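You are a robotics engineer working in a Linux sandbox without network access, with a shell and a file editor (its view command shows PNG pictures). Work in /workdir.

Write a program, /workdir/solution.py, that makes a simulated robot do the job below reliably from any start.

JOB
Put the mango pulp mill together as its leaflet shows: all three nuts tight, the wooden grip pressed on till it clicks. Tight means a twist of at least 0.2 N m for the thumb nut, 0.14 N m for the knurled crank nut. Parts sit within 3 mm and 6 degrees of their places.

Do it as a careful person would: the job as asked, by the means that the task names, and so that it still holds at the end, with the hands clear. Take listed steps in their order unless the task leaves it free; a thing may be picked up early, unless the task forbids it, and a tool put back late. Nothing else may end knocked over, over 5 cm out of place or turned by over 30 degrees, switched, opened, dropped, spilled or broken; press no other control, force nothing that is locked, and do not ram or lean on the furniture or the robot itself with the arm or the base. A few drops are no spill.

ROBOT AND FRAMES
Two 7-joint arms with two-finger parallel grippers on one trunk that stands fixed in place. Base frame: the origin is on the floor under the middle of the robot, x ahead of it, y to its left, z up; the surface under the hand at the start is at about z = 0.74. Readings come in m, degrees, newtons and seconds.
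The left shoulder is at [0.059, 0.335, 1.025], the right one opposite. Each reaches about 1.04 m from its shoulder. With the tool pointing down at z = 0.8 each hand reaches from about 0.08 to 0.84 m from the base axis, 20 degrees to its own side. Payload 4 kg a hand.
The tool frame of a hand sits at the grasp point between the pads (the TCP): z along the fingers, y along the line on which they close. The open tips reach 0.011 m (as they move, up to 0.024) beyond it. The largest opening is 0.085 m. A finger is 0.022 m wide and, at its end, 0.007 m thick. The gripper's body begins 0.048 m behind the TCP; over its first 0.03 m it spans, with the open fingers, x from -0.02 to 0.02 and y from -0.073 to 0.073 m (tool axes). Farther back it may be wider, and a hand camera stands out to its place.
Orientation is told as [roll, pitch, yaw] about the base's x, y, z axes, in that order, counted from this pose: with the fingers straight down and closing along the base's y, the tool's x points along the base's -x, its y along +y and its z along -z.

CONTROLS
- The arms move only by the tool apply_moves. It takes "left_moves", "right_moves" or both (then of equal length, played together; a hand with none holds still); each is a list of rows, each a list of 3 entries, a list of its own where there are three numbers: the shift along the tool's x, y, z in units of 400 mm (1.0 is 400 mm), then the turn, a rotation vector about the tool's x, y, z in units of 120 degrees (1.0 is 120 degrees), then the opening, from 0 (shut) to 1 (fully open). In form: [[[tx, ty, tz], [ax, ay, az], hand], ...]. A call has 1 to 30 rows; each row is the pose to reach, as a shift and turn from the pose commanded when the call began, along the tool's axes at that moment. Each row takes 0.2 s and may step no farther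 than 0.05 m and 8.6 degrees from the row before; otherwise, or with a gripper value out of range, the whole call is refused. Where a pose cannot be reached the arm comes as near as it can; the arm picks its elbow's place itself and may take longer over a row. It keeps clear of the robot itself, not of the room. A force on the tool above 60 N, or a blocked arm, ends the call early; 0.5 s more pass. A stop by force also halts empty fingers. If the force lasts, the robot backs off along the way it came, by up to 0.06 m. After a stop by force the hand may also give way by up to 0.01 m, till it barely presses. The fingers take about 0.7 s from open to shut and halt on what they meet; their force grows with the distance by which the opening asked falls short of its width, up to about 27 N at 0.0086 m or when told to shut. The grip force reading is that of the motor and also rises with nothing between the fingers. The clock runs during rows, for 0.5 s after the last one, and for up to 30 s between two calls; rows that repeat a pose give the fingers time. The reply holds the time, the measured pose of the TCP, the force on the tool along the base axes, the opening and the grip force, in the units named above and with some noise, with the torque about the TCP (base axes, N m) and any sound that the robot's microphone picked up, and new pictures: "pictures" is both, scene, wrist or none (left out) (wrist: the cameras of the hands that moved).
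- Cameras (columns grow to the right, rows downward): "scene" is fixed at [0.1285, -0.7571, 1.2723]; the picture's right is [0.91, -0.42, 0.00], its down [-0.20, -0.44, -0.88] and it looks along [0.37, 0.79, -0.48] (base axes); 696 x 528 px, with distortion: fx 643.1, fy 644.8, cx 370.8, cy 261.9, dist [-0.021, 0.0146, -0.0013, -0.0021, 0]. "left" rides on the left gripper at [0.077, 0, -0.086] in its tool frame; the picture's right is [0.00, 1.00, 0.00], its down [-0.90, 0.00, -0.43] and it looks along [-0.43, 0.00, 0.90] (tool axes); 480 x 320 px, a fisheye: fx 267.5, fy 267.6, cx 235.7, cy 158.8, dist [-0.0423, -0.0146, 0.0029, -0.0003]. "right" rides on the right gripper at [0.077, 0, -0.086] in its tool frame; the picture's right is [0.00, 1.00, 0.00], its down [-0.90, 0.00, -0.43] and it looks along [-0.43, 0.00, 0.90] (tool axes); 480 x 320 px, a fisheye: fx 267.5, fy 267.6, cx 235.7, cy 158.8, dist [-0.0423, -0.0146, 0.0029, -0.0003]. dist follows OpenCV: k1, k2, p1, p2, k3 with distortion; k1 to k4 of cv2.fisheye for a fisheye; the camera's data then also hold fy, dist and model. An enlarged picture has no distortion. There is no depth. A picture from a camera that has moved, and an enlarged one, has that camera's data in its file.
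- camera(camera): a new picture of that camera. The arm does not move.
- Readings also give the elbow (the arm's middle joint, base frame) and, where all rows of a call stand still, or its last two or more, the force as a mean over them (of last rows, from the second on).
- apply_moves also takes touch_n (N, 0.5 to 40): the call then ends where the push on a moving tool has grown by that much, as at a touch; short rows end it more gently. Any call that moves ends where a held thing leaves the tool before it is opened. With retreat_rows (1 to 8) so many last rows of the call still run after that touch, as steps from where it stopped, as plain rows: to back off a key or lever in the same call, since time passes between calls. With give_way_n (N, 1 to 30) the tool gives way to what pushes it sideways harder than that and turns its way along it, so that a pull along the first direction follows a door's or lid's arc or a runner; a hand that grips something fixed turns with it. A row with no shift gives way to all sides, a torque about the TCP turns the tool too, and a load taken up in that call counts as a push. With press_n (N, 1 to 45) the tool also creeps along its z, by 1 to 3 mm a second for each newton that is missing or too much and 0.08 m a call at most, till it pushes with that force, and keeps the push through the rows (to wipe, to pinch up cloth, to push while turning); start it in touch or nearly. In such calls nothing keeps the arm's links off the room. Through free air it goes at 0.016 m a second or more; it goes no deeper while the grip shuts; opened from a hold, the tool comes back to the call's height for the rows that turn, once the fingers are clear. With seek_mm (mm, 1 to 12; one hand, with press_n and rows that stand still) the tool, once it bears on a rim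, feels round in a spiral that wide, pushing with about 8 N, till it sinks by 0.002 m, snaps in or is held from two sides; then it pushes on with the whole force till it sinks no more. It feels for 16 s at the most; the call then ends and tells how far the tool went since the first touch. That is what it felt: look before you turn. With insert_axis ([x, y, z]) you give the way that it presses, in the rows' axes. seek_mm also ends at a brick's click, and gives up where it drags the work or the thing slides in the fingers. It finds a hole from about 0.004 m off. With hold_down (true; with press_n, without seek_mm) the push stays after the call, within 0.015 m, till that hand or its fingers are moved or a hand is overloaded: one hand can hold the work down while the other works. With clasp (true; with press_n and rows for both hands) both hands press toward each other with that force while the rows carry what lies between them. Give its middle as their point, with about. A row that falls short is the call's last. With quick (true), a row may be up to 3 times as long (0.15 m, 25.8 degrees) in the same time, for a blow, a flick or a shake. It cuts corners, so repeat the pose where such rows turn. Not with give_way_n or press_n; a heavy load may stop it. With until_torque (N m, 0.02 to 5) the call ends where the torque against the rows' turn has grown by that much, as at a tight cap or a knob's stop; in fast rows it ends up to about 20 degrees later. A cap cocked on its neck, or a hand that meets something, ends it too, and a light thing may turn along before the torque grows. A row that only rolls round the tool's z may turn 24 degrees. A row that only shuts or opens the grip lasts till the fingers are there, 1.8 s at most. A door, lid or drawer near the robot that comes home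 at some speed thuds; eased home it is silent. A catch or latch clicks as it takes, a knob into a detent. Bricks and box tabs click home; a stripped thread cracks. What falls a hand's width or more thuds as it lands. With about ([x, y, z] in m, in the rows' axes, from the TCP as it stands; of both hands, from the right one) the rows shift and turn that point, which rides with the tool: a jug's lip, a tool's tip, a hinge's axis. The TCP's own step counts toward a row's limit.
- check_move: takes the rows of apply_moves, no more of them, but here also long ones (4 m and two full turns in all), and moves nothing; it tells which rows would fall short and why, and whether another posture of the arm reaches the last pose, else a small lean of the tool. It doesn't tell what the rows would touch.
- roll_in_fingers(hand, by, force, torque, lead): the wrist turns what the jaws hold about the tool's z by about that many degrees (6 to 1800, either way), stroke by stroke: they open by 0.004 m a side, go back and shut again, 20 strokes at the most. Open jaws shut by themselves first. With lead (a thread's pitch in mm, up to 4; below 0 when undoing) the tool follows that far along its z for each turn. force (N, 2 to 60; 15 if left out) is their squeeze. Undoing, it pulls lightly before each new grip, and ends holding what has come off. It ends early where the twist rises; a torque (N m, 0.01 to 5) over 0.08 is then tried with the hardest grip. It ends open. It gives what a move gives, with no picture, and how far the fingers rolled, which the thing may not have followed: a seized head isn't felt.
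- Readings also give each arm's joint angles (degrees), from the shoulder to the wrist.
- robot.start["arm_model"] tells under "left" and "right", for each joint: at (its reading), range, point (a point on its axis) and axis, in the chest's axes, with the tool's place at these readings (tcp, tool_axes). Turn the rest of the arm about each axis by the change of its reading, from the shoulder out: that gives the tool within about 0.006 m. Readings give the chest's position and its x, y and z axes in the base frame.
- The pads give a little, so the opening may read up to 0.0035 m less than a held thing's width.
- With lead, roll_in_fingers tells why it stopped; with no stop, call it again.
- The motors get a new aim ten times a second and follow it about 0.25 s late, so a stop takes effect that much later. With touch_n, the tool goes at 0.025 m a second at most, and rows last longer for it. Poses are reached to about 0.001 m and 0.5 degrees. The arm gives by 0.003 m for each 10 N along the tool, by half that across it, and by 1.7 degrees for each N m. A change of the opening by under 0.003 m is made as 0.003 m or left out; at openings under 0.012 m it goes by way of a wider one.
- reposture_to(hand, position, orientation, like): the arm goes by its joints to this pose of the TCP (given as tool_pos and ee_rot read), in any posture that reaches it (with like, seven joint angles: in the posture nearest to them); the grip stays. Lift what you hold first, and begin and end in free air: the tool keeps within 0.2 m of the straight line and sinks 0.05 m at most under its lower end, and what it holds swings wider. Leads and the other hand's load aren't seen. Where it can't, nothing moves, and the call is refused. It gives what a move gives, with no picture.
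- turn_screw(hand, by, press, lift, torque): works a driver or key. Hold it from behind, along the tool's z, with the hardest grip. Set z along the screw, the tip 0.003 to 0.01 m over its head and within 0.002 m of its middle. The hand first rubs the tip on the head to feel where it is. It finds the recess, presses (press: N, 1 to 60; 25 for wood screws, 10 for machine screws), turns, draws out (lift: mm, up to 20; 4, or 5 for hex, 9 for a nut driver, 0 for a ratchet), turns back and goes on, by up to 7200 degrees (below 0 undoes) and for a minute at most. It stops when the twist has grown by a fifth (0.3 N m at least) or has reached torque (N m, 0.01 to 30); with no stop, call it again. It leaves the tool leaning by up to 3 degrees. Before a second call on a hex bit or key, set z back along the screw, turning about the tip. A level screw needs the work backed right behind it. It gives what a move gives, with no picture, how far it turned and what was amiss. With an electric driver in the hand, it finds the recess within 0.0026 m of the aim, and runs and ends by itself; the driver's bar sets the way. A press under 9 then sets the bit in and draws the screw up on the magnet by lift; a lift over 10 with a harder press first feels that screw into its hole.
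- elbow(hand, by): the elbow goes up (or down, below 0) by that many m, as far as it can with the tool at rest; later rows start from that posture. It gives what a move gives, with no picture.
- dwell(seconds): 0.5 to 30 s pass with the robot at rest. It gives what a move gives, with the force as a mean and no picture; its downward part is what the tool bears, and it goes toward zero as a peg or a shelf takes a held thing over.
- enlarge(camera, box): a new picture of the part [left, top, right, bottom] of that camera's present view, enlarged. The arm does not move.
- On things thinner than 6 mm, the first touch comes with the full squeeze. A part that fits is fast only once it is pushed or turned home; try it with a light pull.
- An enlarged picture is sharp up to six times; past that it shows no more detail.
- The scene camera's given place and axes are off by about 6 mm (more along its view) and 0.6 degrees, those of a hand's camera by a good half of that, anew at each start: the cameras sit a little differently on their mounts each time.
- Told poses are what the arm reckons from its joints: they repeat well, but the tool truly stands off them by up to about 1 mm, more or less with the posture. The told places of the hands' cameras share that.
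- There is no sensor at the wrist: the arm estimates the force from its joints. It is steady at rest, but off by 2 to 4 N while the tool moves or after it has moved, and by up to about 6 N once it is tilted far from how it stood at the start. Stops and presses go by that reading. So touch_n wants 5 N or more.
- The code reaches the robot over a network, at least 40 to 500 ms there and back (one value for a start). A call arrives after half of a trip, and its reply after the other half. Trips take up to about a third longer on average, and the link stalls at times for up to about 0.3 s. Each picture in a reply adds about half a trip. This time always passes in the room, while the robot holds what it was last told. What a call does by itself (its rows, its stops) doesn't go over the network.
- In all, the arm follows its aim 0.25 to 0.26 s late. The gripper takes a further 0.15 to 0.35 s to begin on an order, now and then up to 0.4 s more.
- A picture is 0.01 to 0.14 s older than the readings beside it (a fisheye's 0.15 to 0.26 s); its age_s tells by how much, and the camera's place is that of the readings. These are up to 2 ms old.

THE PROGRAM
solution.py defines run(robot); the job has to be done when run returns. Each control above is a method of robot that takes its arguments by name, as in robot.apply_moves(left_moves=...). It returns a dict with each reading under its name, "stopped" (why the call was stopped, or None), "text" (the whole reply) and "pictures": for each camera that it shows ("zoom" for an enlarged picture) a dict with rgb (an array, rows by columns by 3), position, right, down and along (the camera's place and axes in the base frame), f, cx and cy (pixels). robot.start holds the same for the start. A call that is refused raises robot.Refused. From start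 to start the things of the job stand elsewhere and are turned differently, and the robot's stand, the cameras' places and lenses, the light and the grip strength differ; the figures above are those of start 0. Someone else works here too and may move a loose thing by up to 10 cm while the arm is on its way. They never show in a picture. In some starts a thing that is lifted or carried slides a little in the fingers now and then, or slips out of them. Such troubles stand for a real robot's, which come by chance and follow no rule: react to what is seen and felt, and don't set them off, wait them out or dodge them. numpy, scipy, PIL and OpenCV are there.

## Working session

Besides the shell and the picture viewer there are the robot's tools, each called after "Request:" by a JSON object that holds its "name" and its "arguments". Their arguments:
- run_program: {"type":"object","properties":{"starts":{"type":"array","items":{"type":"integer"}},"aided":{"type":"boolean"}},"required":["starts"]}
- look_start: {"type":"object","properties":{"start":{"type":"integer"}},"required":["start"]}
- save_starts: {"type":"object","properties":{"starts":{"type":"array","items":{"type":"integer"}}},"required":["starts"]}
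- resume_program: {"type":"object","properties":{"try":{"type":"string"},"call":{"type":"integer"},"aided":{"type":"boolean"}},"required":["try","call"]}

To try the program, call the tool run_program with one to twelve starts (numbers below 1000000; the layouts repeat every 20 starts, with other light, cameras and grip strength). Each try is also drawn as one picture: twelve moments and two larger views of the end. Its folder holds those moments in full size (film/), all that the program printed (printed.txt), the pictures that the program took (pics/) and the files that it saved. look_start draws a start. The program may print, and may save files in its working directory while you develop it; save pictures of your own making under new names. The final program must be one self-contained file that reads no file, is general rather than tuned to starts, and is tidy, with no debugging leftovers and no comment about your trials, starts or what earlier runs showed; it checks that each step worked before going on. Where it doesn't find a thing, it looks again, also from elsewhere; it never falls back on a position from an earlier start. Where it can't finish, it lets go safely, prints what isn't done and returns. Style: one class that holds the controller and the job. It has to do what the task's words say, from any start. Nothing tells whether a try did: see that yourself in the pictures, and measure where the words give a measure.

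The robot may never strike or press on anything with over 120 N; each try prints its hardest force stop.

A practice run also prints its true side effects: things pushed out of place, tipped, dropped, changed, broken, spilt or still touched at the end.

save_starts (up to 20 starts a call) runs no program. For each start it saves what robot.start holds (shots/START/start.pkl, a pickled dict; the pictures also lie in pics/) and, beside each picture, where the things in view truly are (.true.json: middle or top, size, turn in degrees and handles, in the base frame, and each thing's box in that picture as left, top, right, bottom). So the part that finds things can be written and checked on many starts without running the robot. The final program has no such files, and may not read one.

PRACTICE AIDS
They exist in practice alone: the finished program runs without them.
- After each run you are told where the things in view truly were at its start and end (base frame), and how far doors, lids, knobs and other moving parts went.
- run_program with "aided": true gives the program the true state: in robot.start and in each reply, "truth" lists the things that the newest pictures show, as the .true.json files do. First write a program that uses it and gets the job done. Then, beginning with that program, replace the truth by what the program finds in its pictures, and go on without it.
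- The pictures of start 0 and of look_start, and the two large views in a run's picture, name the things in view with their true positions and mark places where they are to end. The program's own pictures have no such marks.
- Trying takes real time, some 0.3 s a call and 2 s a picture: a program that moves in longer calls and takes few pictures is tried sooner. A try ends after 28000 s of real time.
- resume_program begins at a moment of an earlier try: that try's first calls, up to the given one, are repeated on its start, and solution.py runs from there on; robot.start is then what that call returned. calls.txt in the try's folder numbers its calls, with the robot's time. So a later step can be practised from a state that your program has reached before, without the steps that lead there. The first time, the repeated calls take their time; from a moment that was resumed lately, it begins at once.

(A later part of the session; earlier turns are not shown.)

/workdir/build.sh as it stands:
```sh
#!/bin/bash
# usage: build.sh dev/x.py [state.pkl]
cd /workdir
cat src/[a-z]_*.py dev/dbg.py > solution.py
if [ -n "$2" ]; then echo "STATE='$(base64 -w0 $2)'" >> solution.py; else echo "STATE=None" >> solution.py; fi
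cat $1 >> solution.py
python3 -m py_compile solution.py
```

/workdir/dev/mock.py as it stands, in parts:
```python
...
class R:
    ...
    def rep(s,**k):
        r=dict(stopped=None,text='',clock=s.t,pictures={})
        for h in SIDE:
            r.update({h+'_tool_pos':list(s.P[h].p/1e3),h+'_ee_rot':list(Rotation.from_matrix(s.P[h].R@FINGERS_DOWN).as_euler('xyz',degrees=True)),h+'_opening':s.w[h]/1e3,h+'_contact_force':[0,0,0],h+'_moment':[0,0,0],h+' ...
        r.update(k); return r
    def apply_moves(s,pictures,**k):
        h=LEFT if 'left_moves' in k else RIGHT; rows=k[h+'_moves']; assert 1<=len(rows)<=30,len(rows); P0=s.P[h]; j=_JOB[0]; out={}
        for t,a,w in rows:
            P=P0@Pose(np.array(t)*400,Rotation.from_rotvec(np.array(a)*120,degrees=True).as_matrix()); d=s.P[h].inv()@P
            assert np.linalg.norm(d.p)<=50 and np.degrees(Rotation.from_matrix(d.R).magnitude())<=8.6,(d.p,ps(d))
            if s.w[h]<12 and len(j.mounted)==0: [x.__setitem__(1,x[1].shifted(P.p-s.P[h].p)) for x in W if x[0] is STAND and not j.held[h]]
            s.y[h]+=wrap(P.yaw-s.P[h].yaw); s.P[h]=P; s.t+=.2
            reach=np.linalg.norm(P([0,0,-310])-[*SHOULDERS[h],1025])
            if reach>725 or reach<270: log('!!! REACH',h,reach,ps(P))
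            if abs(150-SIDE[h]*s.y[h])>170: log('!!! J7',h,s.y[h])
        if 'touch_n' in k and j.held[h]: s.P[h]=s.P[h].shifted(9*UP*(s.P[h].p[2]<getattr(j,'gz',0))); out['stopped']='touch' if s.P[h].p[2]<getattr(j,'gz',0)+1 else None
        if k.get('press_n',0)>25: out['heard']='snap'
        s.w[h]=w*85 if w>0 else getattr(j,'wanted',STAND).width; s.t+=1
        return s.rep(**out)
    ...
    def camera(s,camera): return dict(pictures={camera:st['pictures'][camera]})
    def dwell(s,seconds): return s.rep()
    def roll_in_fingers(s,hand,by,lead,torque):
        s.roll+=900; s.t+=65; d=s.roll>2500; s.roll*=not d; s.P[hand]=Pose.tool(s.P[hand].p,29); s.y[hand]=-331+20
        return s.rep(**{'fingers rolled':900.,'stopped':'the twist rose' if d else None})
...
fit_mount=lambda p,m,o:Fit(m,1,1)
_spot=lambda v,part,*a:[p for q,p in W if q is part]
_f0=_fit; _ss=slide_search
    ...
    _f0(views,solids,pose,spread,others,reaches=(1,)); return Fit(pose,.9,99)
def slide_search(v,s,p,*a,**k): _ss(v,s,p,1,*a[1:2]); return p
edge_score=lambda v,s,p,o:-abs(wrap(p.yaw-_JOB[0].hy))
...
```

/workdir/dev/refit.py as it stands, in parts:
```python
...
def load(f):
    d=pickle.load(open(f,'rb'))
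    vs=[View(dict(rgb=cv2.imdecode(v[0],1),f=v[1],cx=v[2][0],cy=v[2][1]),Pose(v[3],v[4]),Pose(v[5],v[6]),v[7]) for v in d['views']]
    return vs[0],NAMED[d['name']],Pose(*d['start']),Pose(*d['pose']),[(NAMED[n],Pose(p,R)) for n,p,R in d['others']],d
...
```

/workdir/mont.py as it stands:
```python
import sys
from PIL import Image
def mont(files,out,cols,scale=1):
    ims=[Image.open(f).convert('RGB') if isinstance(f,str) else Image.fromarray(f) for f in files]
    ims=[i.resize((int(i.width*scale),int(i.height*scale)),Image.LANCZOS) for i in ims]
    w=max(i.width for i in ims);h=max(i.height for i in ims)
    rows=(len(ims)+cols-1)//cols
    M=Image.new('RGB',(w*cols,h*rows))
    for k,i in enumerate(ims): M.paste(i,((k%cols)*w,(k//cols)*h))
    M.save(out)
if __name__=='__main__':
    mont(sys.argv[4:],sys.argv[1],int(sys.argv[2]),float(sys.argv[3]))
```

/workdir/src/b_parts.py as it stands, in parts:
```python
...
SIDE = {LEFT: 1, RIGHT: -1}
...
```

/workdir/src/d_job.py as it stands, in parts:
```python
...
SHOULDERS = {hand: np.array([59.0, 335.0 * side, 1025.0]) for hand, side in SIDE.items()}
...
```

```bash
cd /workdir && cat dev/dbg.py dev/empty.py dev/z1.py; cat last.sh
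```

```text
# ======== development only ========
import pickle, time, traceback
_LOG=open('log.txt','w'); _N=[0,0]; _JOB=[None]
def log(*a):
    _LOG.write(' '.join(str(np.round(x,2).tolist()) if isinstance(x,(np.ndarray,float)) else str(x) for x in a)+'\n'); _LOG.flush()
def ps(P):
    e=Rotation.from_matrix(P.R if P.R[2,2]>0.2 else P.R@FINGERS_DOWN).as_euler('xyz',degrees=True)
    return '(%.1f %.1f %.1f | %.1f %.1f %.1f)'%(*P.p,*e)
_call=MillJob.call
def _c(self,control,**k):
    _JOB[0]=self; _N[0]+=1; r=_call(self,control,**k)
    if r.get('truth'): self.truth=r['truth']
    if control in('enlarge','camera') or 'left_tool_pos' not in r: return r
    for h in ([k['hand']] if 'hand' in k else [h for h in SIDE if h+'_moves' in k] or [RIGHT]):
        extra=[l for l in r['text'].split('\n') if not l.startswith(('clock','left_','right_','chest')) and 'joints allow a turn' not in l]
        extra=[l.replace('the force on the tool changed by as much as was asked; the commanded pose now lies on the row\'s line, as far along as the tool got','TOUCH') for l in extra]
        o={a:b for a,b in k.items() if a not in('left_moves','right_moves','pictures','hand')}
        if 'heard' in r['text']: extra.append('KEY '+repr(r.get('heard')))
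        log(f"  #{_N[0]} t{r['clock']:.0f} {h[0]} {control[:5]}",o or '',ps(self.tool(h)),'F',r[h+'_contact_force'],'Mz',r[h+'_moment'][2],'w %.1f'%self.width(h),'j67 %.0f %.0f'%tuple(r[h+'_joint angles'][5:]),'el %.0f %.0f %.0f'%tuple(1000*np.array(r[h+'_elbow'])),*extra)
    return r
MillJob.call=_c
_fit=fit_edges
def overlay(v,solids,pose,others):
    im=(255*(v.rgb/255)**.8).astype(np.uint8).copy(); rows=visible_edges(solids,pose,v.camera.p,[v.gripper,*others])
    for u in v.project(pose(rows[:,:3])): cv2.circle(im,tuple(int(round(a*16)) for a in np.clip(u,-999,999)),10,(255,0,255),-1,cv2.LINE_AA,4)
    return im
def _nm(solids): return next((p.name for p in [STAND]+PARTS if p.solids is solids),'stud')
def fit_edges(views,solids,pose,spread,others=(),**k):
    r=_fit(views,solids,pose,spread,others,**k); _N[1]+=1; name=_nm(solids); v=views[-1]
    log(f'  FIT{_N[1]} {name}',ps(r.pose),'d',r.pose.p-(k.get('prior') or pose).p,'sup %.2f n %d'%(r.support,r.count))
    im=overlay(v,solids,r.pose,others); cv2.putText(im,f'{_N[1]} {name} {r.support:.2f}',(4,16),0,.55,(255,255,0),1,cv2.LINE_AA)
    cv2.imwrite(f'fit{_N[1]:03d}.jpg',im[:,:,::-1],[1,85])
    pickle.dump(dict(views=[(cv2.imencode('.jpg',v.rgb.astype(np.uint8),[1,97])[1],v.f,v.centre,v.camera.p,v.camera.R,v.tool.p,v.tool.R,v.width)],name=name,pose=(r.pose.p,r.pose.R),start=(pose.p,pose.R),
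        others=[(_nm(s),q.p,q.R) for s,q in others],spread=spread,truth=getattr(_JOB[0],'truth',None)),open(f'fit{_N[1]:03d}.pkl','wb'))
    return r
_spot=spot
def spot(v,part,*a,**k):
    r=_spot(v,part,*a,**k); log('  SPOT',part.name,*['(%.0f %.0f %.0f)'%(*p.p[:2],p.yaw) for p in r])
    if not hasattr(v,'saved'):
        v.saved=1; cv2.imwrite(f'wide{_N[0]:04d}.jpg',v.rgb.astype(np.uint8)[:,:,::-1],[1,97]); pickle.dump((v.f,v.centre,v.camera.p,v.camera.R,v.tool.p,v.tool.R,v.width,getattr(_JOB[0],'truth',None)),open(f'wide{_N[0]:04d}.pkl','wb'))
    return r
_vi=View.__init__
def _v(self,picture,camera,tool,opening): _vi(self,picture,camera,tool,opening); self.width=opening
View.__init__=_v
def shot(job,name,cam='scene',X=None,size=200):
    if X is None: p=job.call('camera',camera=cam)['pictures'][cam]
    else:
        c=job.scene; v=camera_pose(c).inv()(X); u=v[:2]/v[2]*c['f']+[c['cx'],c['cy']]; w=size/2/v[2]*c['f']; H,W=c['rgb'].shape[:2]
        p=job.call('enlarge',camera='scene',box=[int(np.clip(u[0]-w*1.3,0,W-60)),int(np.clip(u[1]-w,0,H-50)),int(np.clip(u[0]+w*1.3,60,W)),int(np.clip(u[1]+w,50,H))])['pictures']['zoom']
    cv2.imwrite(name+'.jpg',p['rgb'][:,:,::-1])
def truth(job,*names):
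    for t in getattr(job,'truth',None) or []:
        if not names or any(n in t['name'] for n in names): log('  TRUE',t['name'],t['centre'],'yaw',t['yaw'],'tilt',t['tilt'],t['foot_top_z'])
def save_state(job,tag):
    d={k:v for k,v in job.__dict__.items() if k not in('robot','reading','truth')}
    class P(pickle.Pickler):
        def persistent_id(self,o):
            if isinstance(o,Part): return ('part',o.name)
            if isinstance(o,Pose): return ('pose',o.p.tolist(),o.R.tolist())
            if isinstance(o,np.ndarray) and o.ndim==3: return ('img',o.shape)
    with open(f'state_{_N[0]:04d}_{tag}.pkl','wb') as f: P(f,2).dump((_N,d))
    log('STATE',_N[0],tag)
def load_state(robot,blob):
    import io,base64
    parts={p.name:p for p in [STAND]+PARTS}
    class U(pickle.Unpickler):
        def persistent_load(self,t):
            return parts[t[1]] if t[0]=='part' else Pose(t[1],t[2]) if t[0]=='pose' else np.zeros(t[1],np.uint8)
    n,d=U(io.BytesIO(base64.b64decode(blob))).load(); _N[:]=n
    j=MillJob.__new__(MillJob); j.__dict__.update(d); j.robot=robot; j.reading=robot.start; _JOB[0]=j
    return j
_init=MillJob.__init__
def _i(self,robot):
    _init(self,robot); self.scene=robot.start['pictures']['scene']; _JOB[0]=self
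MillJob.__init__=_i
def _wrap(name,after=None):
    f=getattr(MillJob,name)
    def g(self,*a,**k):
        log(name.upper(),*[getattr(x,'name',x) for x in a if isinstance(x,(Part,str))])
        try: r=f(self,*a,**k)
        except Exception as e:
            if not hasattr(e,'told'):
                e.told=1; log('!!!',name,type(e).__name__,e)
                if not isinstance(e,Failed): log(traceback.format_exc())
                self.robot.dwell(seconds=1); _N[0]+=1; shot(self,f's_{_N[0]:04d}_trouble'); truth(self)
            raise
        if after: after(self,r,*a)
        return r
    setattr(MillJob,name,g)
def _held(j,r,hand,*a):
    p,h=j.held[hand]; log('  HELD',r,p.name,ps(h),'world',ps(j.tool(hand)@h)); truth(j,p.name.replace('crank nut','knurled'))
def _lower(j,r,hand,goal,slack): log('  END',r,j.tool(hand).p-goal.p)
def _step(j,r,*a):
    shot(j,f's_{_N[0]:04d}',X=j.stand([0,0,130]),size=300)
    if j.mounted: log('SEAT',j.mounted[-1][0].name,ps(j.mounted[-1][1]),'stand',ps(j.stand),'lett',float(j.lettering)); truth(j,'stand',j.mounted[-1][0].name.replace('crank nut','knurled'),*(['paddle','crank'] if len(j.mounted)>8 else []))
    save_state(j,str(len(j.mounted)))
for _n in ('take','survey','find_stand','leave','screw','clear_hands','set_down','righting'): _wrap(_n)
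_wrap('centre_crank',lambda j,r:rel(j,'centred')); _wrap('turn_paddle',lambda j,r,*a:rel(j,'turned %.1f %.1f'%a[2:])); _wrap('swing_crank',lambda j,r,*a:rel(j,'swung'))
_wrap('choose_grasp',lambda j,r,part,pose,sh:log('  GRASP',ps(pose),'tilt %.0f'%pose.tilt,r,'room %.1f'%j.room(part.hand,part.grasp(pose,*r),part.width+20,j.obstacles(part))))
_wrap('see_held',_held); _wrap('lower',_lower); _wrap('attempt',_step)
for _n in ('set_up_stand','mount_cup','mount_hopper','mount_sieve','mount_paddle','mount_sleeve','mount_bridge','mount_thumb_nut','mount_crank','mount_crank_nut','mount_grip','set_crank_along_bridge'): _wrap(_n)
def rel(j,tag):
    shot(j,f's_{_N[0]:04d}_rel',X=j.stand([0,0,170]),size=200); T={t['name']:t for t in getattr(j,'truth',None) or []}
    y=lambda n:T[n]['yaw'] if n in T else np.nan
    log('REL',tag,'stand',y('pulp mill stand'),'crank',y('mill crank'),'paddle',y('mill paddle'),'nut',y('knurled crank nut'),'sieve',y('sieve disc'),'crank-paddle',wrap(y('mill crank')-y('mill paddle'),60),'nut-paddle',wrap(y('knurled crank nut')-y('mill paddle')))

def keep(j,v,tag):
    cv2.imwrite(f'k_{tag}.jpg',v.rgb.astype(np.uint8)[:,:,::-1],[1,97]); pickle.dump((v.f,v.centre,v.camera.p,v.camera.R,v.tool.p,v.tool.R,v.width,getattr(j,'truth',None)),open(f'k_{tag}.pkl','wb'))

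def spin(j,a,**k):
    T=j.tool(RIGHT); n=int(abs(a)/5)+1
    return j.play(RIGHT,[Pose(T.p,Pose.upright((0,0,0),a*min(1,(i+1)/n)).R@T.R) for i in range(n+2)],**k)
def centring(robot):
    j=load_state(robot,STATE); _N[0]=258; j.opening={LEFT:11,RIGHT:34}; rel(j,'start')
    fork=j.tool(LEFT); axis=j.tool(RIGHT).p
    for trial,(back,fw,F) in enumerate([(100,14,7),(80,12,5)]):
        j.opening[RIGHT]=34
        j.settle(RIGHT,CRANK_NUT.grasp(Pose([*axis[:2],TABLE+CRANK_TOP]),-110),0.7); j.set_opening(RIGHT,0); rel(j,'gripped')
        for k in range(back//20): spin(j,20); rel(j,f'ccw {20*k+20}')
        spin(j,-fw/2); rel(j,'cw'); spin(j,-fw/2); rel(j,'cw')
        f=j.see_paddle(); log('SEEN paddle',f.yaw)
        j.move(LEFT,fork.shifted(-8*UP),stride=1.3,touch_n=F); rel(j,'pressed')
        if trial==0:
            for k in range(4): spin(j,-15); rel(j,'cw loaded')
        j.call('roll_in_fingers',hand=RIGHT,by=400,lead=1.0,torque=0.25); j.opening[RIGHT]=j.width(RIGHT); rel(j,'tight')
        j.move(LEFT,fork,stride=3,rest=2); rel(j,'released')
        f=j.see_paddle(); log('SEEN paddle',f.yaw)
        j.call('roll_in_fingers',hand=RIGHT,by=400,lead=1.0,torque=0.25); j.opening[RIGHT]=j.width(RIGHT); rel(j,'tight again')
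def elbows(j):
    j.lookout(RIGHT,400,340)
    for (sx,sy),up in (((350,24),0),((350,24),1),((370,-42),1),((420,68),1),((520,-35),1)):
        log('FORK',sx,sy,up)
        heading=float(np.degrees(np.arccos(np.clip((400-sx)/368,-0.55,0.1))))
        tips=np.array([sx,sy,TABLE])+polar(PIN_X-6,heading,CRANK_TOP+13.5+25)
        fork=Pose.tool(tips,heading+180,-75).nudged([0,0,-tip_reach(10),0,0,0]); out=polar(1,heading)
        raised,parked=Pose([*(fork.p+130*out)[:2],1060],fork.R),Pose.tool([400,340,LOOKOUT],heading+180)
        try:
            j.opening[LEFT]=30; j.move(LEFT,parked)
            for goal in (Pose.tool((parked.p+raised.p)/2,heading+180,-37),raised,fork.shifted(70*out+20*UP),fork.shifted(25*out),fork):
                j.move(LEFT,goal); log('   J',j.reading['left_joint angles'])
                if up: j.call('elbow',hand=LEFT,by=0.2); log('   J',j.reading['left_joint angles'])
                elif j.reading['left_elbow'][1]>0.62: break
            shot(j,f's_fork{sx}_{up}')
            j.move(LEFT,raised); j.move(LEFT,parked)
        except Exception as e: log('ERR',e); j.call('elbow',hand=LEFT,by=0.2); j.move(LEFT,parked)
def tilts(j):
    j.lookout(LEFT,400,340); j.opening[RIGHT]=22
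    for yaw,pitch in ((-180,30),(-180,38),(-180,45),(-180,52),(0,-50),(0,-56),(0,-62)):
        T=Pose.tool([420,-420,TABLE],yaw,pitch).nudged([0,0,-tip_reach(22),0,0,0]); log('TILT',yaw,pitch,'cam',(T@j.mount[RIGHT]).p)
        try:
            j.move(RIGHT,Pose.tool([420,-420,900],yaw)); j.move(RIGHT,T.shifted(70*UP),rest=2); j.move(RIGHT,T,stride=3,touch_n=7); log('  TIP HEIGHT',j.tool(RIGHT).p[2]-T.p[2]); shot(j,f's_tilt{pitch}',X=T([0,0,-50]),size=250); j.rise(RIGHT,70)
        except Exception as e: log('ERR',e)
NAMES={'cup':'pulp cup','hopper':'mill hopper','sieve':'sieve disc','paddle':'mill paddle','sleeve':'shaft sleeve','bridge':'mill bridge','thumb nut':'thumb nut','crank':'mill crank','crank nut':'knurled crank nut','grip':'crank grip'}
def drops(j,seed):
    rng=np.random.default_rng(seed); j.calibrate(RIGHT); j.calibrate(LEFT); j.find_stand(LEFT); j.lookout(LEFT,y=340)
    for n,part in enumerate([SLEEVE,THUMB_NUT,THUMB_NUT,CRANK_NUT,GRIP,CRANK,BRIDGE,PADDLE,SIEVE,CUP,HOPPER]):
        h=part.hand
        try:
            if part is PADDLE: j.lookout(RIGHT,y=340)
            j.take(part); T=j.tool(h); height=rng.uniform(50,110); pitch=rng.choice([0,25,45,-35]) if part.radius<35 or part is PADDLE else rng.choice([0,10])
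            j.rise(h,height); j.move(h,Pose.tool(j.tool(h).p,T.yaw,pitch,j.reading[h+'_ee_rot'][0]+rng.uniform(-6,6)),rest=2); j.let_go(h,25); j.call('dwell',seconds=2)
            j.opening[h]=OPEN; j.move(h,Pose.tool([*T.p[:2],1000],SIDE[h]*15)); j.move(h,Pose.tool([T.p[0]+40,T.p[1],LOOKOUT],SIDE[h]*15),rest=3); v=j.view(h); keep(j,v,f'{n}_wide')
            c=sorted([t for t in j.truth if t['name']==NAMES[part.name]],key=lambda t:np.linalg.norm(np.array(t['centre'][:2])*1e3-T.p[:2]))
            log('DROP',part.name,'h %.0f pitch %.0f'%(height,pitch),[(np.round(np.array(t['centre'])*1e3-[*T.p[:2],TABLE]).tolist(),t['yaw'],t['tilt']) for t in c])
            if c:
                P=np.array(c[0]['centre'])*1e3; ball=[box(*[s*max(part.radius,part.height/2)*1.1 for s in (-1,1)*3])]
                keep(j,j.look_at(h,ball,Pose(P),8),f'{n}_far')
                j.move(h,Pose.tool([P[0]+30,P[1],max(880,P[2]+110)],SIDE[h]*25),rest=3); keep(j,j.look_at(h,ball,Pose(P),8),f'{n}_near')
        except Exception as e: log('ERR',part.name,e)
def run(robot):
    if robot.start['clock']>5: return centring(robot)
    j=MillJob(robot); j.truth=robot.start['truth']; x=[t for t in j.truth if 'stand' in t['name']][0]['centre'][0]
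    if x<0.355: elbows(j); tilts(j)
    else: drops(j,int(x*1000))
#!/bin/bash
cd /workdir; date; d=$(ls -d runs/* | tail -1); cut -c1-${1:-260} $d/log.txt; python3 mont.py v/a.png ${2:-5} ${3:-0.6} $(ls $d/fit*.jpg $d/s_*.jpg 2>/dev/null)
```

```bash
cd /workdir && python3 - <<'E'
s=open('dev/mock.py').read()
s=s.replace("[*SHOULDERS[h],1025]","SHOULDERS[h]")
s=s.replace("h+'_moment':[0,0,0],","h+'_moment':[0,0,0],h+'_elbow':[0.2,SIDE[h]*0.4,1.3],")
s=s.replace("    def dwell(s,seconds): return s.rep()","    def dwell(s,seconds): return s.rep()\n    def elbow(s,hand,by): return s.rep()")
s=s.replace("s.roll+=900; s.t+=65; d=s.roll>2500; s.roll*=not d;","s.roll+=900; s.t+=65; d=s.roll>2500; s.roll*=s.roll<3500;")
s=s.replace("def slide_search(v,s,p,*a,**k): _ss(v,s,p,1,*a[1:2]); return p","def slide_search(v,s,p,*a,**k): _ss(v,s,p,1,*a[1:2],**{x:y for x,y in k.items() if x=='ways'}); return p")
s=s.replace("_spot=lambda v,part,*a:","_spot=lambda v,part,*a,**k:")
open('dev/mock.py','w').write(s)
E
./build.sh dev/empty.py; for s in 7 13 1; do (timeout 500 python3 dev/mock.py $s 2>&1 | tail -5; grep -a '!!!' /tmp/mock/log.txt | head -10; tail -2 /tmp/mock/log.txt) ; done
```

```text
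The crank could not be centred over its blade: it still stands 6 degrees off.
The mill is put together.
  #373 t1480 l apply  (400.0 340.0 1070.0 | -0.0 10.0 15.0) F [0, 0, 0] Mz 0 w 30.0 j67 0 135 el 200 400 1300 
  #374 t1484 r apply  (400.0 -340.0 1070.0 | 0.0 10.0 -15.0) F [0, 0, 0] Mz 0 w 34.0 j67 0 155 el 200 -400 1300 
The crank could not be centred over its blade: it still stands 6 degrees off.
The mill is put together.
!!! J7 right 23.32
!!! J7 right 31.1
!!! J7 right 38.87
!!! J7 right 46.65
!!! J7 right 54.42
!!! J7 right 62.2
!!! J7 right 69.97
!!! J7 right 77.75
!!! J7 right 85.52
!!! J7 right 93.3
  #354 t1439 l apply  (400.0 340.0 1070.0 | -0.0 10.0 15.0) F [0, 0, 0] Mz 0 w 30.0 j67 0 135 el 200 400 1300 
  #355 t1445 r apply  (400.0 -340.0 1070.0 | 0.0 10.0 -15.0) F [0, 0, 0] Mz 0 w 34.0 j67 0 155 el 200 -400 1300 
The crank could not be centred over its blade: it still stands 6 degrees off.
The mill is put together.
!!! REACH left 268.72 (302.0 297.0 823.2 | 0.0 0.0 35.0)
!!! REACH left 267.23 (302.0 297.0 819.5 | 0.0 0.0 35.0)
!!! REACH left 265.79 (302.0 297.0 815.7 | 0.0 0.0 35.0)
!!! REACH left 264.39 (302.0 297.0 812.0 | 0.0 0.0 35.0)
!!! REACH left 264.39 (302.0 297.0 812.0 | 0.0 0.0 35.0)
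!!! REACH left 264.39 (302.0 297.0 812.0 | 0.0 0.0 35.0)
!!! REACH left 268.98 (302.0 297.0 823.9 | 0.0 0.0 35.0)
!!! REACH right 269.88 (301.0 -240.0 787.4 | 0.0 0.0 -35.0)
!!! REACH right 268.84 (301.0 -240.0 783.4 | 0.0 0.0 -35.0)
!!! REACH right 267.85 (301.0 -240.0 779.4 | 0.0 0.0 -35.0)
  #351 t1431 l apply  (400.0 340.0 1070.0 | -0.0 10.0 15.0) F [0, 0, 0] Mz 0 w 30.0 j67 0 135 el 200 400 1300 
  #352 t1435 r apply  (400.0 -340.0 1070.0 | 0.0 10.0 -15.0) F [0, 0, 0] Mz 0 w 34.0 j67 0 155 el 200 -400 1300 
```

```bash
cd /workdir && timeout 500 python3 dev/mock.py 13 | tail -2; grep -an -B8 -A25 'J7 right 23' /tmp/mock/log.txt | cut -c1-200 | head -80
```

```text
The crank could not be centred over its blade: it still stands 6 degrees off.
The mill is put together.
1-ATTEMPT
2-SET_UP_STAND
3:!!! J7 right 23.32
4-!!! J7 right 31.1
5-!!! J7 right 38.87
6-!!! J7 right 46.65
7-!!! J7 right 54.42
8-!!! J7 right 62.2
9-!!! J7 right 69.97
10-!!! J7 right 77.75
11-!!! J7 right 85.52
12-!!! J7 right 93.3
13-!!! J7 right 101.07
14-!!! J7 right 108.84
15-!!! J7 right 116.62
16-!!! J7 right 124.39
17-!!! J7 right 132.17
18-!!! J7 right 139.94
19-!!! J7 right 147.72
20-!!! J7 right 155.49
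21-!!! J7 right 163.27
22-!!! J7 right 171.04
23-!!! J7 right 178.82
24-!!! J7 right 186.59
25-!!! J7 right 192.03
26-!!! J7 right 194.36
27-  #1 t6 r apply  (415.2 -335.2 1083.2 | -0.0 5.6 -165.6) F [0, 0, 0] Mz 0 w 85.0 j67 0 344 el 200 -400 1300 
28-!!! J7 right 192.01
```

```bash
cd /workdir && python3 - <<'E'
import pickle
for s in range(20):
    st=pickle.load(open(f'shots/{s}/start.pkl','rb'))
    print(s,st['left_joint angles'],st['left_ee_rot'],st['right_joint angles'],st['right_ee_rot'])
E
ls runs | tail -30
```

```text
0 [-6.1, 28.2, -38.1, 79.9, 17.3, 77.8, 147.7] [0.0, 0.0, 0.0] [-35.4, 20.0, -74.1, 88.6, 19.3, 85.9, 140.8] [-0.1, -0.1, 0.0]
1 [-7.9, 26.5, -38.2, 79.8, 16.3, 79.3, 149.6] [0.0, 0.0, 0.0] [-8.4, 31.4, -47.1, 76.3, 22.7, 81.8, 142.4] [0.0, 0.0, 0.0]
2 [-9.1, 32.8, -48.7, 78.6, 24.5, 79.4, 140.6] [0.0, 0.0, 0.0] [-40.9, 18.0, -76.9, 87.3, 17.5, 88.5, 144.2] [0.0, -0.1, 0.0]
3 [-4.7, 31.4, -41.3, 78.2, 20.6, 78.1, 143.3] [0.0, 0.1, 0.1] [-28.7, 22.3, -71.1, 87.7, 21.1, 85.1, 137.2] [0.0, 0.0, 0.1]
4 [37.4, 22.9, 5.7, 65.7, -2.2, 91.5, 147.8] [0.0, 0.0, 0.0] [-44.9, 38.4, -87.0, 92.3, 38.4, 86.3, 135.9] [0.1, 0.0, 0.0]
5 [21.4, 23.8, -20.0, 68.5, 7.9, 89.0, 140.0] [0.0, 0.0, 0.0] [-41.4, 34.3, -82.0, 86.7, 33.9, 88.2, 139.8] [0.0, -0.1, 0.0]
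6 [-15.9, 23.3, -60.6, 84.0, 20.3, 84.5, 135.4] [0.0, 0.0, 0.0] [-34.6, 33.0, -71.6, 89.4, 31.6, 80.7, 140.6] [0.0, 0.0, 0.1]
7 [7.0, 16.1, -25.7, 79.8, 6.9, 85.6, 147.7] [0.0, 0.0, 0.0] [-25.3, 18.2, -61.7, 88.3, 16.2, 83.0, 142.8] [0.0, -0.1, 0.0]
8 [-21.5, 22.3, -46.2, 84.2, 16.1, 80.4, 154.8] [0.0, 0.0, -0.1] [-12.3, 16.5, -48.0, 81.0, 12.1, 87.8, 145.1] [0.0, 0.0, 0.0]
9 [4.6, 12.0, -22.3, 83.1, 4.5, 85.8, 153.2] [-0.1, 0.0, 0.0] [-11.7, 17.4, -46.2, 88.8, 12.7, 79.2, 144.4] [0.0, 0.0, -0.1]
10 [20.5, 35.8, -20.6, 49.0, 11.9, 96.7, 144.1] [-0.1, 0.0, -0.1] [-48.2, 29.2, -83.2, 83.5, 28.9, 92.3, 147.2] [0.1, -0.1, -0.1]
11 [-14.0, 29.0, -46.8, 83.6, 21.3, 76.6, 145.8] [0.0, 0.0, 0.0] [-42.5, 36.4, -84.2, 89.3, 36.3, 87.1, 137.6] [0.0, 0.0, 0.0]
12 [7.0, 34.7, -33.0, 71.7, 18.4, 78.7, 141.2] [0.0, 0.0, 0.0] [-40.3, 31.5, -79.0, 83.7, 30.9, 89.6, 142.9] [0.0, -0.1, 0.0]
13 [7.9, 30.0, -49.6, 64.0, 22.4, 95.0, 128.6] [-0.1, 0.0, 0.0] [38.3, 13.1, 61.7, 87.9, -11.5, 85.9, -156.3] [0.0, 0.0, 0.1]
14 [13.2, 20.6, -25.9, 71.9, 8.9, 89.4, 142.2] [0.0, -0.1, 0.1] [-36.4, 19.4, -74.9, 86.8, 18.7, 88.0, 141.7] [0.0, 0.0, 0.0]
15 [25.0, 23.8, -15.1, 65.1, 6.0, 91.8, 141.2] [0.0, 0.0, 0.1] [-37.1, 34.7, -80.9, 82.7, 34.2, 90.8, 138.7] [0.0, -0.1, 0.0]
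16 [-3.7, 19.8, -43.7, 79.4, 13.6, 86.0, 140.9] [0.0, -0.1, -0.1] [30.4, 26.1, 54.3, 86.6, -21.4, 78.3, -154.5] [0.0, 0.0, 0.0]
17 [20.9, 24.3, -18.6, 80.2, 7.7, 76.7, 140.3] [-0.1, 0.0, 0.0] [30.2, 27.0, 54.3, 89.9, -22.4, 74.6, -152.9] [-0.1, -0.1, 0.0]
18 [-3.4, 15.5, -36.5, 81.1, 9.1, 86.4, 147.3] [0.0, 0.0, 0.0] [-24.5, 31.2, -64.0, 80.0, 27.8, 85.6, 141.9] [0.0, -0.1, 0.0]
19 [-3.8, 28.8, -35.7, 80.7, 16.9, 75.7, 147.4] [-0.1, -0.1, 0.0] [-21.4, 28.8, -57.7, 79.0, 24.1, 85.1, 145.0] [0.0, 0.0, 0.0]
006_start9
007_start0
008_start0
009_start0
010_start0
011_start0
012_start0
013_start0
014_start0
015_start0
016_start0
017_start1
017_start10
017_start13
017_start16
017_start18
017_start19
017_start2
017_start3
017_start4
017_start7
017_start8
017_start9
018_start19
018_start20
018_start25
018_start26
018_start34
018_start37
019_start9
```

```bash
cd /workdir && head -12 runs/017_start13/log.txt | cut -c1-200; head -12 runs/017_start16/log.txt | cut -c1-200; grep -a ' r apply' runs/017_start13/log.txt | sed -n 1,60p | cut -c1-170 | awk 'NR%4==0'
```

```text
ATTEMPT
SET_UP_STAND
  #1 t6 r apply  (414.2 -333.8 1082.8 | 0.3 0.1 -159.9) F [-0.1, -1.7, -0.1] Mz 0.1 w 85.0 j7 24
  #2 t12 r apply  (400.1 -289.9 1069.7 | 0.2 0.3 -15.1) F [0.9, -1.6, -1.3] Mz -0.02 w 85.0 j7 160
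  #4 t15 l apply  (399.8 289.6 1069.8 | -0.1 0.2 15.2) F [0.0, -0.5, 1.5] Mz -0.05 w 85.0 j7 152
FIND_STAND left
  #6 t19 l apply  (429.1 60.2 1069.6 | 0.2 -0.4 14.8) F [0.5, 0.0, 0.7] Mz -0.1 w 85.0 j7 112
  SPOT stand (428 -79 13)
  FIT1 stand (429.2 -79.5 740.0 | 0.0 0.0 11.0) d [0.4, -0.41, 0.0] sup 0.83 n 796
  FIT2 stand (429.2 -79.4 740.0 | 0.0 0.0 11.0) d [0.01, 0.09, 0.0] sup 0.81 n 795
STATE 10 0
ATTEMPT
ATTEMPT
SET_UP_STAND
  #1 t6 r apply  (445.2 -323.2 1050.8 | 0.1 0.1 -160.0) F [-0.7, -1.5, -1.0] Mz -0.11 w 85.3 j7 22
  #2 t12 r apply  (399.7 -289.3 1070.3 | 0.1 0.0 -15.1) F [-0.8, 0.0, -1.4] Mz -0.06 w 85.3 j7 158
  #4 t15 l apply  (399.9 289.8 1070.2 | -0.2 0.0 14.9) F [-0.5, -1.9, -0.9] Mz 0.12 w 85.3 j7 154
FIND_STAND left
  #6 t18 l apply  (430.4 59.6 1068.8 | 0.2 0.1 15.1) F [-0.5, 1.7, -1.3] Mz 0.12 w 85.3 j7 114
  SPOT stand (474 -41 38)
  FIT1 stand (473.4 -40.0 740.0 | 0.0 0.0 37.3) d [0.8, -0.74, 0.0] sup 0.80 n 795
  FIT2 stand (473.5 -39.9 740.0 | 0.0 0.0 37.3) d [0.11, 0.03, 0.0] sup 0.80 n 794
STATE 10 0
ATTEMPT
```

Request:
{"name": "run_program", "arguments": {"starts": [13,18,19], "aided": true}}

```text
start 13: the program ran to its end; ended at 210 s after 117 calls; force stops 0; side effects: none; picture: runs/020_start13/film.png
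truly, at the start (base frame, m): pulp mill stand middle [0.428, -0.081, 0.832], turned -169.0 degrees; pulp cup middle [0.3, 0.085, 0.773], turned -91.0 degrees; mill hopper middle [0.457, 0.208, 0.779], turned -91.0 degrees; sieve disc middle [0.312, 0.21, 0.752], turned -91.0 degrees; mill paddle middle [0.43, 0.076, 0.787], turned -91.0 degrees; shaft sleeve middle [0.395, -0.232, 0.755], turned -87.0 degrees; mill bridge middle [0.474, -0.313, 0.772], turned -87.0 degrees; mill crank middle [0.4, -0.331, 0.759], turned -87.0 degrees; thumb nut middle [0.275, -0.243, 0.753], turned -87.0 degrees; thumb nut middle [0.279, -0.313, 0.753], turned -87.0 degrees; knurled crank nut middle [0.283, -0.393, 0.752], turned -87.0 degrees; crank grip middle [0.344, -0.405, 0.761], turned -87.0 degrees; mill crank tray middle [0.374, -0.318, 0.754], turned -87.0 degrees; pulp mill leaflet middle [0.694, -0.004, 0.873], turned -87.0 degrees; mill bowl tray middle [0.386, 0.154, 0.747], turned -91.0 degrees
truly, at the end (base frame, m): pulp mill stand middle [0.428, -0.081, 0.832], turned -169.0 degrees; pulp cup middle [0.428, -0.082, 0.783], turned -70.0 degrees; mill hopper middle [0.427, -0.081, 0.854], turned -69.0 degrees; sieve disc middle [0.428, -0.082, 0.858], turned -70.0 degrees; mill paddle middle [0.436, -0.087, 0.896], turned -35.0 degrees; shaft sleeve middle [0.395, -0.232, 0.755], turned -87.0 degrees; mill bridge middle [0.474, -0.313, 0.772], turned -87.0 degrees; mill crank middle [0.4, -0.331, 0.759], turned -87.0 degrees; thumb nut middle [0.275, -0.243, 0.753], turned -87.0 degrees; thumb nut middle [0.279, -0.313, 0.753], turned -87.0 degrees; knurled crank nut middle [0.283, -0.393, 0.752], turned -87.0 degrees; crank grip middle [0.344, -0.405, 0.761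], turned -87.0 degrees; mill crank tray middle [0.374, -0.318, 0.754], turned -87.0 degrees; mill bowl tray middle [0.386, 0.154, 0.747], turned -91.0 degrees
Stopped because the paddle was not found. Not done: paddle, sleeve, bridge, first thumb nut, second thumb nut, crank, crank nut, grip, turning the crank along the bridge.

start 18: the program ran to its end; ended at 1447 s after 418 calls; force stops 0; side effects: none; picture: runs/020_start18/film.png
truly, at the start (base frame, m): pulp mill stand middle [0.383, 0.025, 0.832], turned -95.0 degrees; pulp cup middle [0.361, 0.21, 0.773], turned -91.0 degrees; mill hopper middle [0.518, 0.333, 0.779], turned -91.0 degrees; sieve disc middle [0.373, 0.335, 0.752], turned -91.0 degrees; mill paddle middle [0.49, 0.201, 0.787], turned -91.0 degrees; shaft sleeve middle [0.465, -0.154, 0.755], turned -95.0 degrees; mill bridge middle [0.532, -0.246, 0.772], turned -95.0 degrees; mill crank middle [0.456, -0.253, 0.759], turned -95.0 degrees; thumb nut middle [0.345, -0.148, 0.753], turned -95.0 degrees; thumb nut middle [0.339, -0.218, 0.753], turned -95.0 degrees; knurled crank nut middle [0.332, -0.298, 0.752], turned -95.0 degrees; crank grip middle [0.39, -0.318, 0.761], turned -95.0 degrees; mill crank tray middle [0.433, -0.237, 0.754], turned -95.0 degrees; mill bowl tray middle [0.447, 0.279, 0.747], turned -91.0 degrees; pulp mill leaflet middle [0.719, 0.0, 0.873], turned -90.0 degrees
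truly, at the end (base frame, m): pulp mill stand middle [0.384, 0.025, 0.832], turned -95.0 degrees; pulp cup middle [0.384, 0.024, 0.783], turned -90.0 degrees; mill hopper middle [0.384, 0.025, 0.854], turned -89.0 degrees; sieve disc middle [0.384, 0.025, 0.858], turned -89.0 degrees; mill paddle middle [0.378, 0.031, 0.896], turned 136.0 degrees; shaft sleeve middle [0.384, 0.025, 0.892], turned 59.0 degrees; mill bridge middle [0.384, 0.026, 0.909], turned -95.0 degrees; mill crank middle [0.382, 0.001, 0.935], turned -97.0 degrees; thumb nut middle [0.376, -0.055, 0.922], turned -123.0 degrees; thumb nut middle [0.391, 0.104, 0.922], turned -129.0 degrees; knurled crank nut middle [0.385, 0.025, 0.937], turned -27.0 degrees; crank grip middle [0.379, -0.025, 0.946], turned -154.0 degrees; mill bowl tray middle [0.447, 0.279, 0.747], turned -91.0 degrees; mill crank tray middle [0.433, -0.237, 0.754], turned -95.0 degrees; ripe mango bottle middle [0.535, -0.66, 0.814], turned -40.0 degrees
The crank could not be centred over its blade: it still stands 8 degrees off.
The mill is put together.

start 19: the program ran to its end; ended at 1208 s after 367 calls; force stops 0; side effects: none; picture: runs/020_start19/film.png
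truly, at the start (base frame, m): pulp mill stand middle [0.35, 0.024, 0.832], turned 169.0 degrees; pulp cup middle [0.312, 0.2, 0.773], turned -85.0 degrees; mill hopper middle [0.456, 0.337, 0.779], turned -85.0 degrees; sieve disc middle [0.312, 0.325, 0.752], turned -85.0 degrees; mill paddle middle [0.442, 0.203, 0.787], turned -85.0 degrees; shaft sleeve middle [0.416, -0.134, 0.755], turned -98.0 degrees; mill bridge middle [0.479, -0.229, 0.772], turned -98.0 degrees; mill crank middle [0.402, -0.233, 0.759], turned -98.0 degrees; thumb nut middle [0.297, -0.123, 0.753], turned -98.0 degrees; thumb nut middle [0.287, -0.192, 0.753], turned -98.0 degrees; knurled crank nut middle [0.276, -0.271, 0.752], turned -98.0 degrees; crank grip middle [0.333, -0.294, 0.761], turned -98.0 degrees; mill bowl tray middle [0.391, 0.276, 0.747], turned -85.0 degrees; pulp mill leaflet middle [0.705, -0.006, 0.873], turned -94.0 degrees; mill crank tray middle [0.38, -0.215, 0.754], turned -98.0 degrees
truly, at the end (base frame, m): pulp mill stand middle [0.353, 0.027, 0.832], turned 167.0 degrees; pulp cup middle [0.352, 0.026, 0.783], turned -89.0 degrees; mill hopper middle [0.354, 0.027, 0.854], turned -89.0 degrees; sieve disc middle [0.355, 0.028, 0.858], turned -84.0 degrees; mill paddle middle [0.362, 0.033, 0.896], turned 38.0 degrees; shaft sleeve middle [0.355, 0.028, 0.893], turned -42.0 degrees; mill bridge middle [0.354, 0.027, 0.909], turned -13.0 degrees; mill crank middle [0.331, 0.033, 0.935], turned 167.0 degrees; thumb nut middle [0.275, 0.045, 0.922], turned -130.0 degrees; thumb nut middle [0.431, 0.008, 0.922], turned -131.0 degrees; knurled crank nut middle [0.354, 0.027, 0.937], turned 20.0 degrees; crank grip middle [0.306, 0.039, 0.946], turned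 102.0 degrees; mill bowl tray middle [0.391, 0.276, 0.747], turned -85.0 degrees; mill crank tray middle [0.38, -0.215, 0.754], turned -98.0 degrees; ripe mango bottle middle [0.485, -0.66, 0.814], turned -40.0 degrees
The crank could not be centred over its blade: it still stands 8 degrees off.
The mill is put together.
```

```bash
cd /workdir; grep -an 'MOUNT_PADDLE' runs/020_start13/log.txt; awk '/MOUNT_PADDLE/{f=1} f' runs/020_start13/log.txt | cut -c1-210 | grep -av 'FIT.*paddle' | head -70
```

```text
133:MOUNT_PADDLE
179:MOUNT_PADDLE
198:MOUNT_PADDLE
MOUNT_PADDLE
TAKE paddle
CHOOSE_GRASP paddle
  GRASP (430.2 86.3 744.0 | 0.0 0.0 29.2) tilt 0 (35, 0) room 12.0
  #72 t129 l apply  (429.5 86.8 966.8 | 0.1 -0.1 35.1) F [0.9, -0.3, 0.7] Mz -0.02 w 32.0 j67 68 91 el 263 325 1394
  #73 t132 l apply  (430.2 85.9 875.0 | 0.2 -0.1 35.2) F [0.5, -0.7, 0.5] Mz 0.12 w 32.0 j67 54 85 el 305 308 1367
  #75 t135 l apply  (430.5 85.1 860.4 | -0.0 0.3 35.2) F [0.3, -0.2, 1.5] Mz -0.08 w 32.0 j67 52 85 el 312 306 1361
  #76 t138 l apply {'touch_n': 9} (430.4 86.2 804.6 | -0.1 0.2 34.7) F [0.3, -0.1, 0.2] Mz -0.07 w 32.0 j67 44 81 el 340 289 1337
  #77 t140 l apply  (430.3 86.2 804.7 | -0.5 0.0 34.7) F [0.4, 0.0, 0.6] Mz -0.12 w 12.1 j67 43 81 el 338 289 1338
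  #78 t142 l apply  (430.5 85.0 1003.2 | -0.1 -0.3 34.7) F [0.5, -0.2, -0.2] Mz -0.15 w 12.1 j67 73 93 el 250 327 1401
  #79 t145 l apply  (428.2 -80.6 1002.5 | -0.7 0.1 90.4) F [0.4, -0.4, -1.2] Mz -0.11 w 12.1 j67 81 29 el 276 193 1359
  #80 t147 l apply  (427.8 -80.1 959.7 | -0.3 -0.1 90.3) F [1.1, -0.6, -1.0] Mz -0.01 w 12.1 j67 74 28 el 286 189 1351
  FIT34 stand (428.5 -80.1 740.0 | 0.0 0.0 11.0) d [0.17, 0.37, 0.0] sup 0.88 n 413
SEE_HELD left
  HELD True paddle (-0.0 0.1 60.7 | -0.2 0.1 5.6) world (428.1 -80.0 899.0 | -0.1 -0.0 84.7)
  TRUE mill paddle [0.435, -0.086, 0.942] yaw -35.0 tilt 0 [0.899, 0.985]
  #83 t151 l apply  (427.9 -79.7 945.1 | -0.3 -0.1 90.8) F [0.7, -0.6, -0.3] Mz -0.08 w 12.1 j67 72 28 el 289 187 1348
  #84 t152 l apply {'touch_n': 9} (428.2 -80.3 932.5 | -0.3 -0.1 90.8) F [0.8, 0.0, 0.0] Mz 0.01 w 12.1 j67 71 27 el 292 184 1344
LOWER left
  #85 t157 l apply {'touch_n': 7} (428.3 -80.7 913.6 | -0.1 0.3 90.3) F [0.5, 0.2, 1.4] Mz 0.01 w 12.1 j67 68 28 el 297 182 1339 stopped in row 19 (left hand): TOUCH
  END True [-0.01, -0.48, -0.95]
LEAVE paddle
  #86 t159 l apply  (428.2 -80.7 913.6 | -0.1 0.3 90.3) F [0.5, 0.2, 0.9] Mz -0.01 w 28.5 j67 68 28 el 297 182 1339
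  #87 t161 l apply  (428.4 -81.2 983.3 | -0.1 0.3 90.3) F [0.2, -0.7, 1.1] Mz -0.16 w 28.5 j67 78 29 el 281 191 1355
  #89 t165 l apply  (403.2 274.4 1059.2 | -0.2 7.8 27.0) F [0.3, -0.5, -0.2] Mz 0.01 w 28.5 j67 86 121 el 180 467 1404 the left upper arm leant on something, up to 31 N stops so far: 1 stopped in row 12 (left h
!!! mount_paddle Lost the left hand was stopped: stopped in row 12 (left hand): the arm was blocked; the commanded pose is now the measured one
  TRUE pulp mill stand [0.428, -0.081, 0.832] yaw -169.0 tilt 0 [0.74, 0.924]
  TRUE pulp cup [0.428, -0.082, 0.783] yaw -70.0 tilt 0 [0.754, 0.812]
  TRUE mill hopper [0.427, -0.081, 0.854] yaw -69.0 tilt 0 [0.819, 0.889]
  TRUE sieve disc [0.428, -0.082, 0.858] yaw -70.0 tilt 0 [0.85, 0.867]
  TRUE mill paddle [0.436, -0.087, 0.896] yaw -35.0 tilt 0 [0.853, 0.939]
  TRUE shaft sleeve [0.395, -0.232, 0.755] yaw -87.0 tilt 0 [0.744, 0.767]
  TRUE mill bridge [0.474, -0.313, 0.772] yaw -87.0 tilt 0 [0.768, 0.776]
  TRUE mill crank [0.4, -0.331, 0.759] yaw -87.0 tilt 0 [0.744, 0.774]
  TRUE thumb nut [0.275, -0.243, 0.753] yaw -87.0 tilt 0 [0.744, 0.762]
  TRUE thumb nut [0.279, -0.313, 0.753] yaw -87.0 tilt 0 [0.744, 0.762]
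  TRUE knurled crank nut [0.283, -0.393, 0.752] yaw -87.0 tilt 0 [0.744, 0.761]
  TRUE crank grip [0.344, -0.405, 0.761] yaw -87.0 tilt 0 [0.744, 0.778]
  TRUE mill crank tray [0.374, -0.318, 0.754] yaw -87.0 tilt 0 [0.74, 0.768]
  TRUE mill bowl tray [0.386, 0.154, 0.747] yaw -91.0 tilt 0 [0.74, 0.754]
MOUNT_PADDLE
TAKE paddle
SURVEY paddle
  #92 t170 l apply  (398.5 285.3 1076.8 | 1.1 7.7 17.6) F [0.1, 0.0, 0.3] Mz -0.08 w 28.5 j67 91 132 el 173 456 1410 the left upper arm leant on something, up to 91 N hardest press of base, trunk or arm so far:
!!! survey Lost the left hand was stopped: stopped in row 5 (left hand): the arm was blocked (upper arm on something outside); the commanded pose is now the measured one
  TRUE pulp mill stand [0.428, -0.081, 0.832] yaw -169.0 tilt 0 [0.74, 0.924]
  TRUE pulp cup [0.428, -0.082, 0.783] yaw -70.0 tilt 0 [0.754, 0.812]
  TRUE mill hopper [0.427, -0.081, 0.854] yaw -69.0 tilt 0 [0.819, 0.889]
  TRUE sieve disc [0.428, -0.082, 0.858] yaw -70.0 tilt 0 [0.85, 0.867]
  TRUE mill paddle [0.436, -0.087, 0.896] yaw -35.0 tilt 0 [0.853, 0.939]
  TRUE shaft sleeve [0.395, -0.232, 0.755] yaw -87.0 tilt 0 [0.744, 0.767]
  TRUE mill bridge [0.474, -0.313, 0.772] yaw -87.0 tilt 0 [0.768, 0.776]
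  TRUE mill crank [0.4, -0.331, 0.759] yaw -87.0 tilt 0 [0.744, 0.774]
  TRUE thumb nut [0.275, -0.243, 0.753] yaw -87.0 tilt 0 [0.744, 0.762]
  TRUE thumb nut [0.279, -0.313, 0.753] yaw -87.0 tilt 0 [0.744, 0.762]
  TRUE knurled crank nut [0.283, -0.393, 0.752] yaw -87.0 tilt 0 [0.744, 0.761]
  TRUE crank grip [0.344, -0.405, 0.761] yaw -87.0 tilt 0 [0.744, 0.778]
  TRUE mill crank tray [0.374, -0.318, 0.754] yaw -87.0 tilt 0 [0.74, 0.768]
  TRUE mill bowl tray [0.386, 0.154, 0.747] yaw -91.0 tilt 0 [0.74, 0.754]
MOUNT_PADDLE
TAKE paddle
SURVEY paddle
  #95 t174 l apply  (397.9 288.8 1071.1 | 0.2 9.7 15.1) F [0.5, -0.7, 0.5] Mz -0.05 w 28.5 j67 91 135 el 182 466 1404 the left upper arm leant on something, up to 19 N hardest press of base, trunk or arm so far
  #97 t177 l apply  (459.1 231.2 1068.9 | -0.2 2.1 15.1) F [1.2, -0.4, -0.2] Mz -0.03 w 28.5 j67 87 126 el 229 437 1395 the left upper arm leant on something, up to 29 N hardest press of base, trunk or arm so f
  #99 t180 l apply  (308.3 290.2 1069.8 | 0.0 19.9 15.0) F [0.5, 0.1, 0.4] Mz 0.0 w 28.5 j67 94 138 el 139 468 1415 hardest press of base, trunk or arm so far: 87 N stops so far: 2
  SPOT paddle
  #101 t183 l apply  (398.2 400.1 1069.7 | -0.1 10.2 15.0) F [0.3, -1.1, 0.6] Mz -0.14 w 28.5 j67 95 148 el 153 512 1393 hardest press of base, trunk or arm so far: 87 N stops so far: 2
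  SPOT paddle
  #103 t186 l elbow {'by': 0.2} (399.1 399.7 1070.0 | -0.1 10.3 15.0) F [0.6, -0.5, 0.4] Mz -0.03 w 28.5 j67 90 165 el 142 420 1427 left hand out of reach, approached as far as the arm can: row 1 hardest press 
  #104 t189 l apply  (397.2 120.1 1069.1 | -0.1 10.2 15.0) F [0.5, -0.6, 0.3] Mz 0.06 w 28.5 j67 88 123 el 226 352 1411 hardest press of base, trunk or arm so far: 87 N stops so far: 2
```

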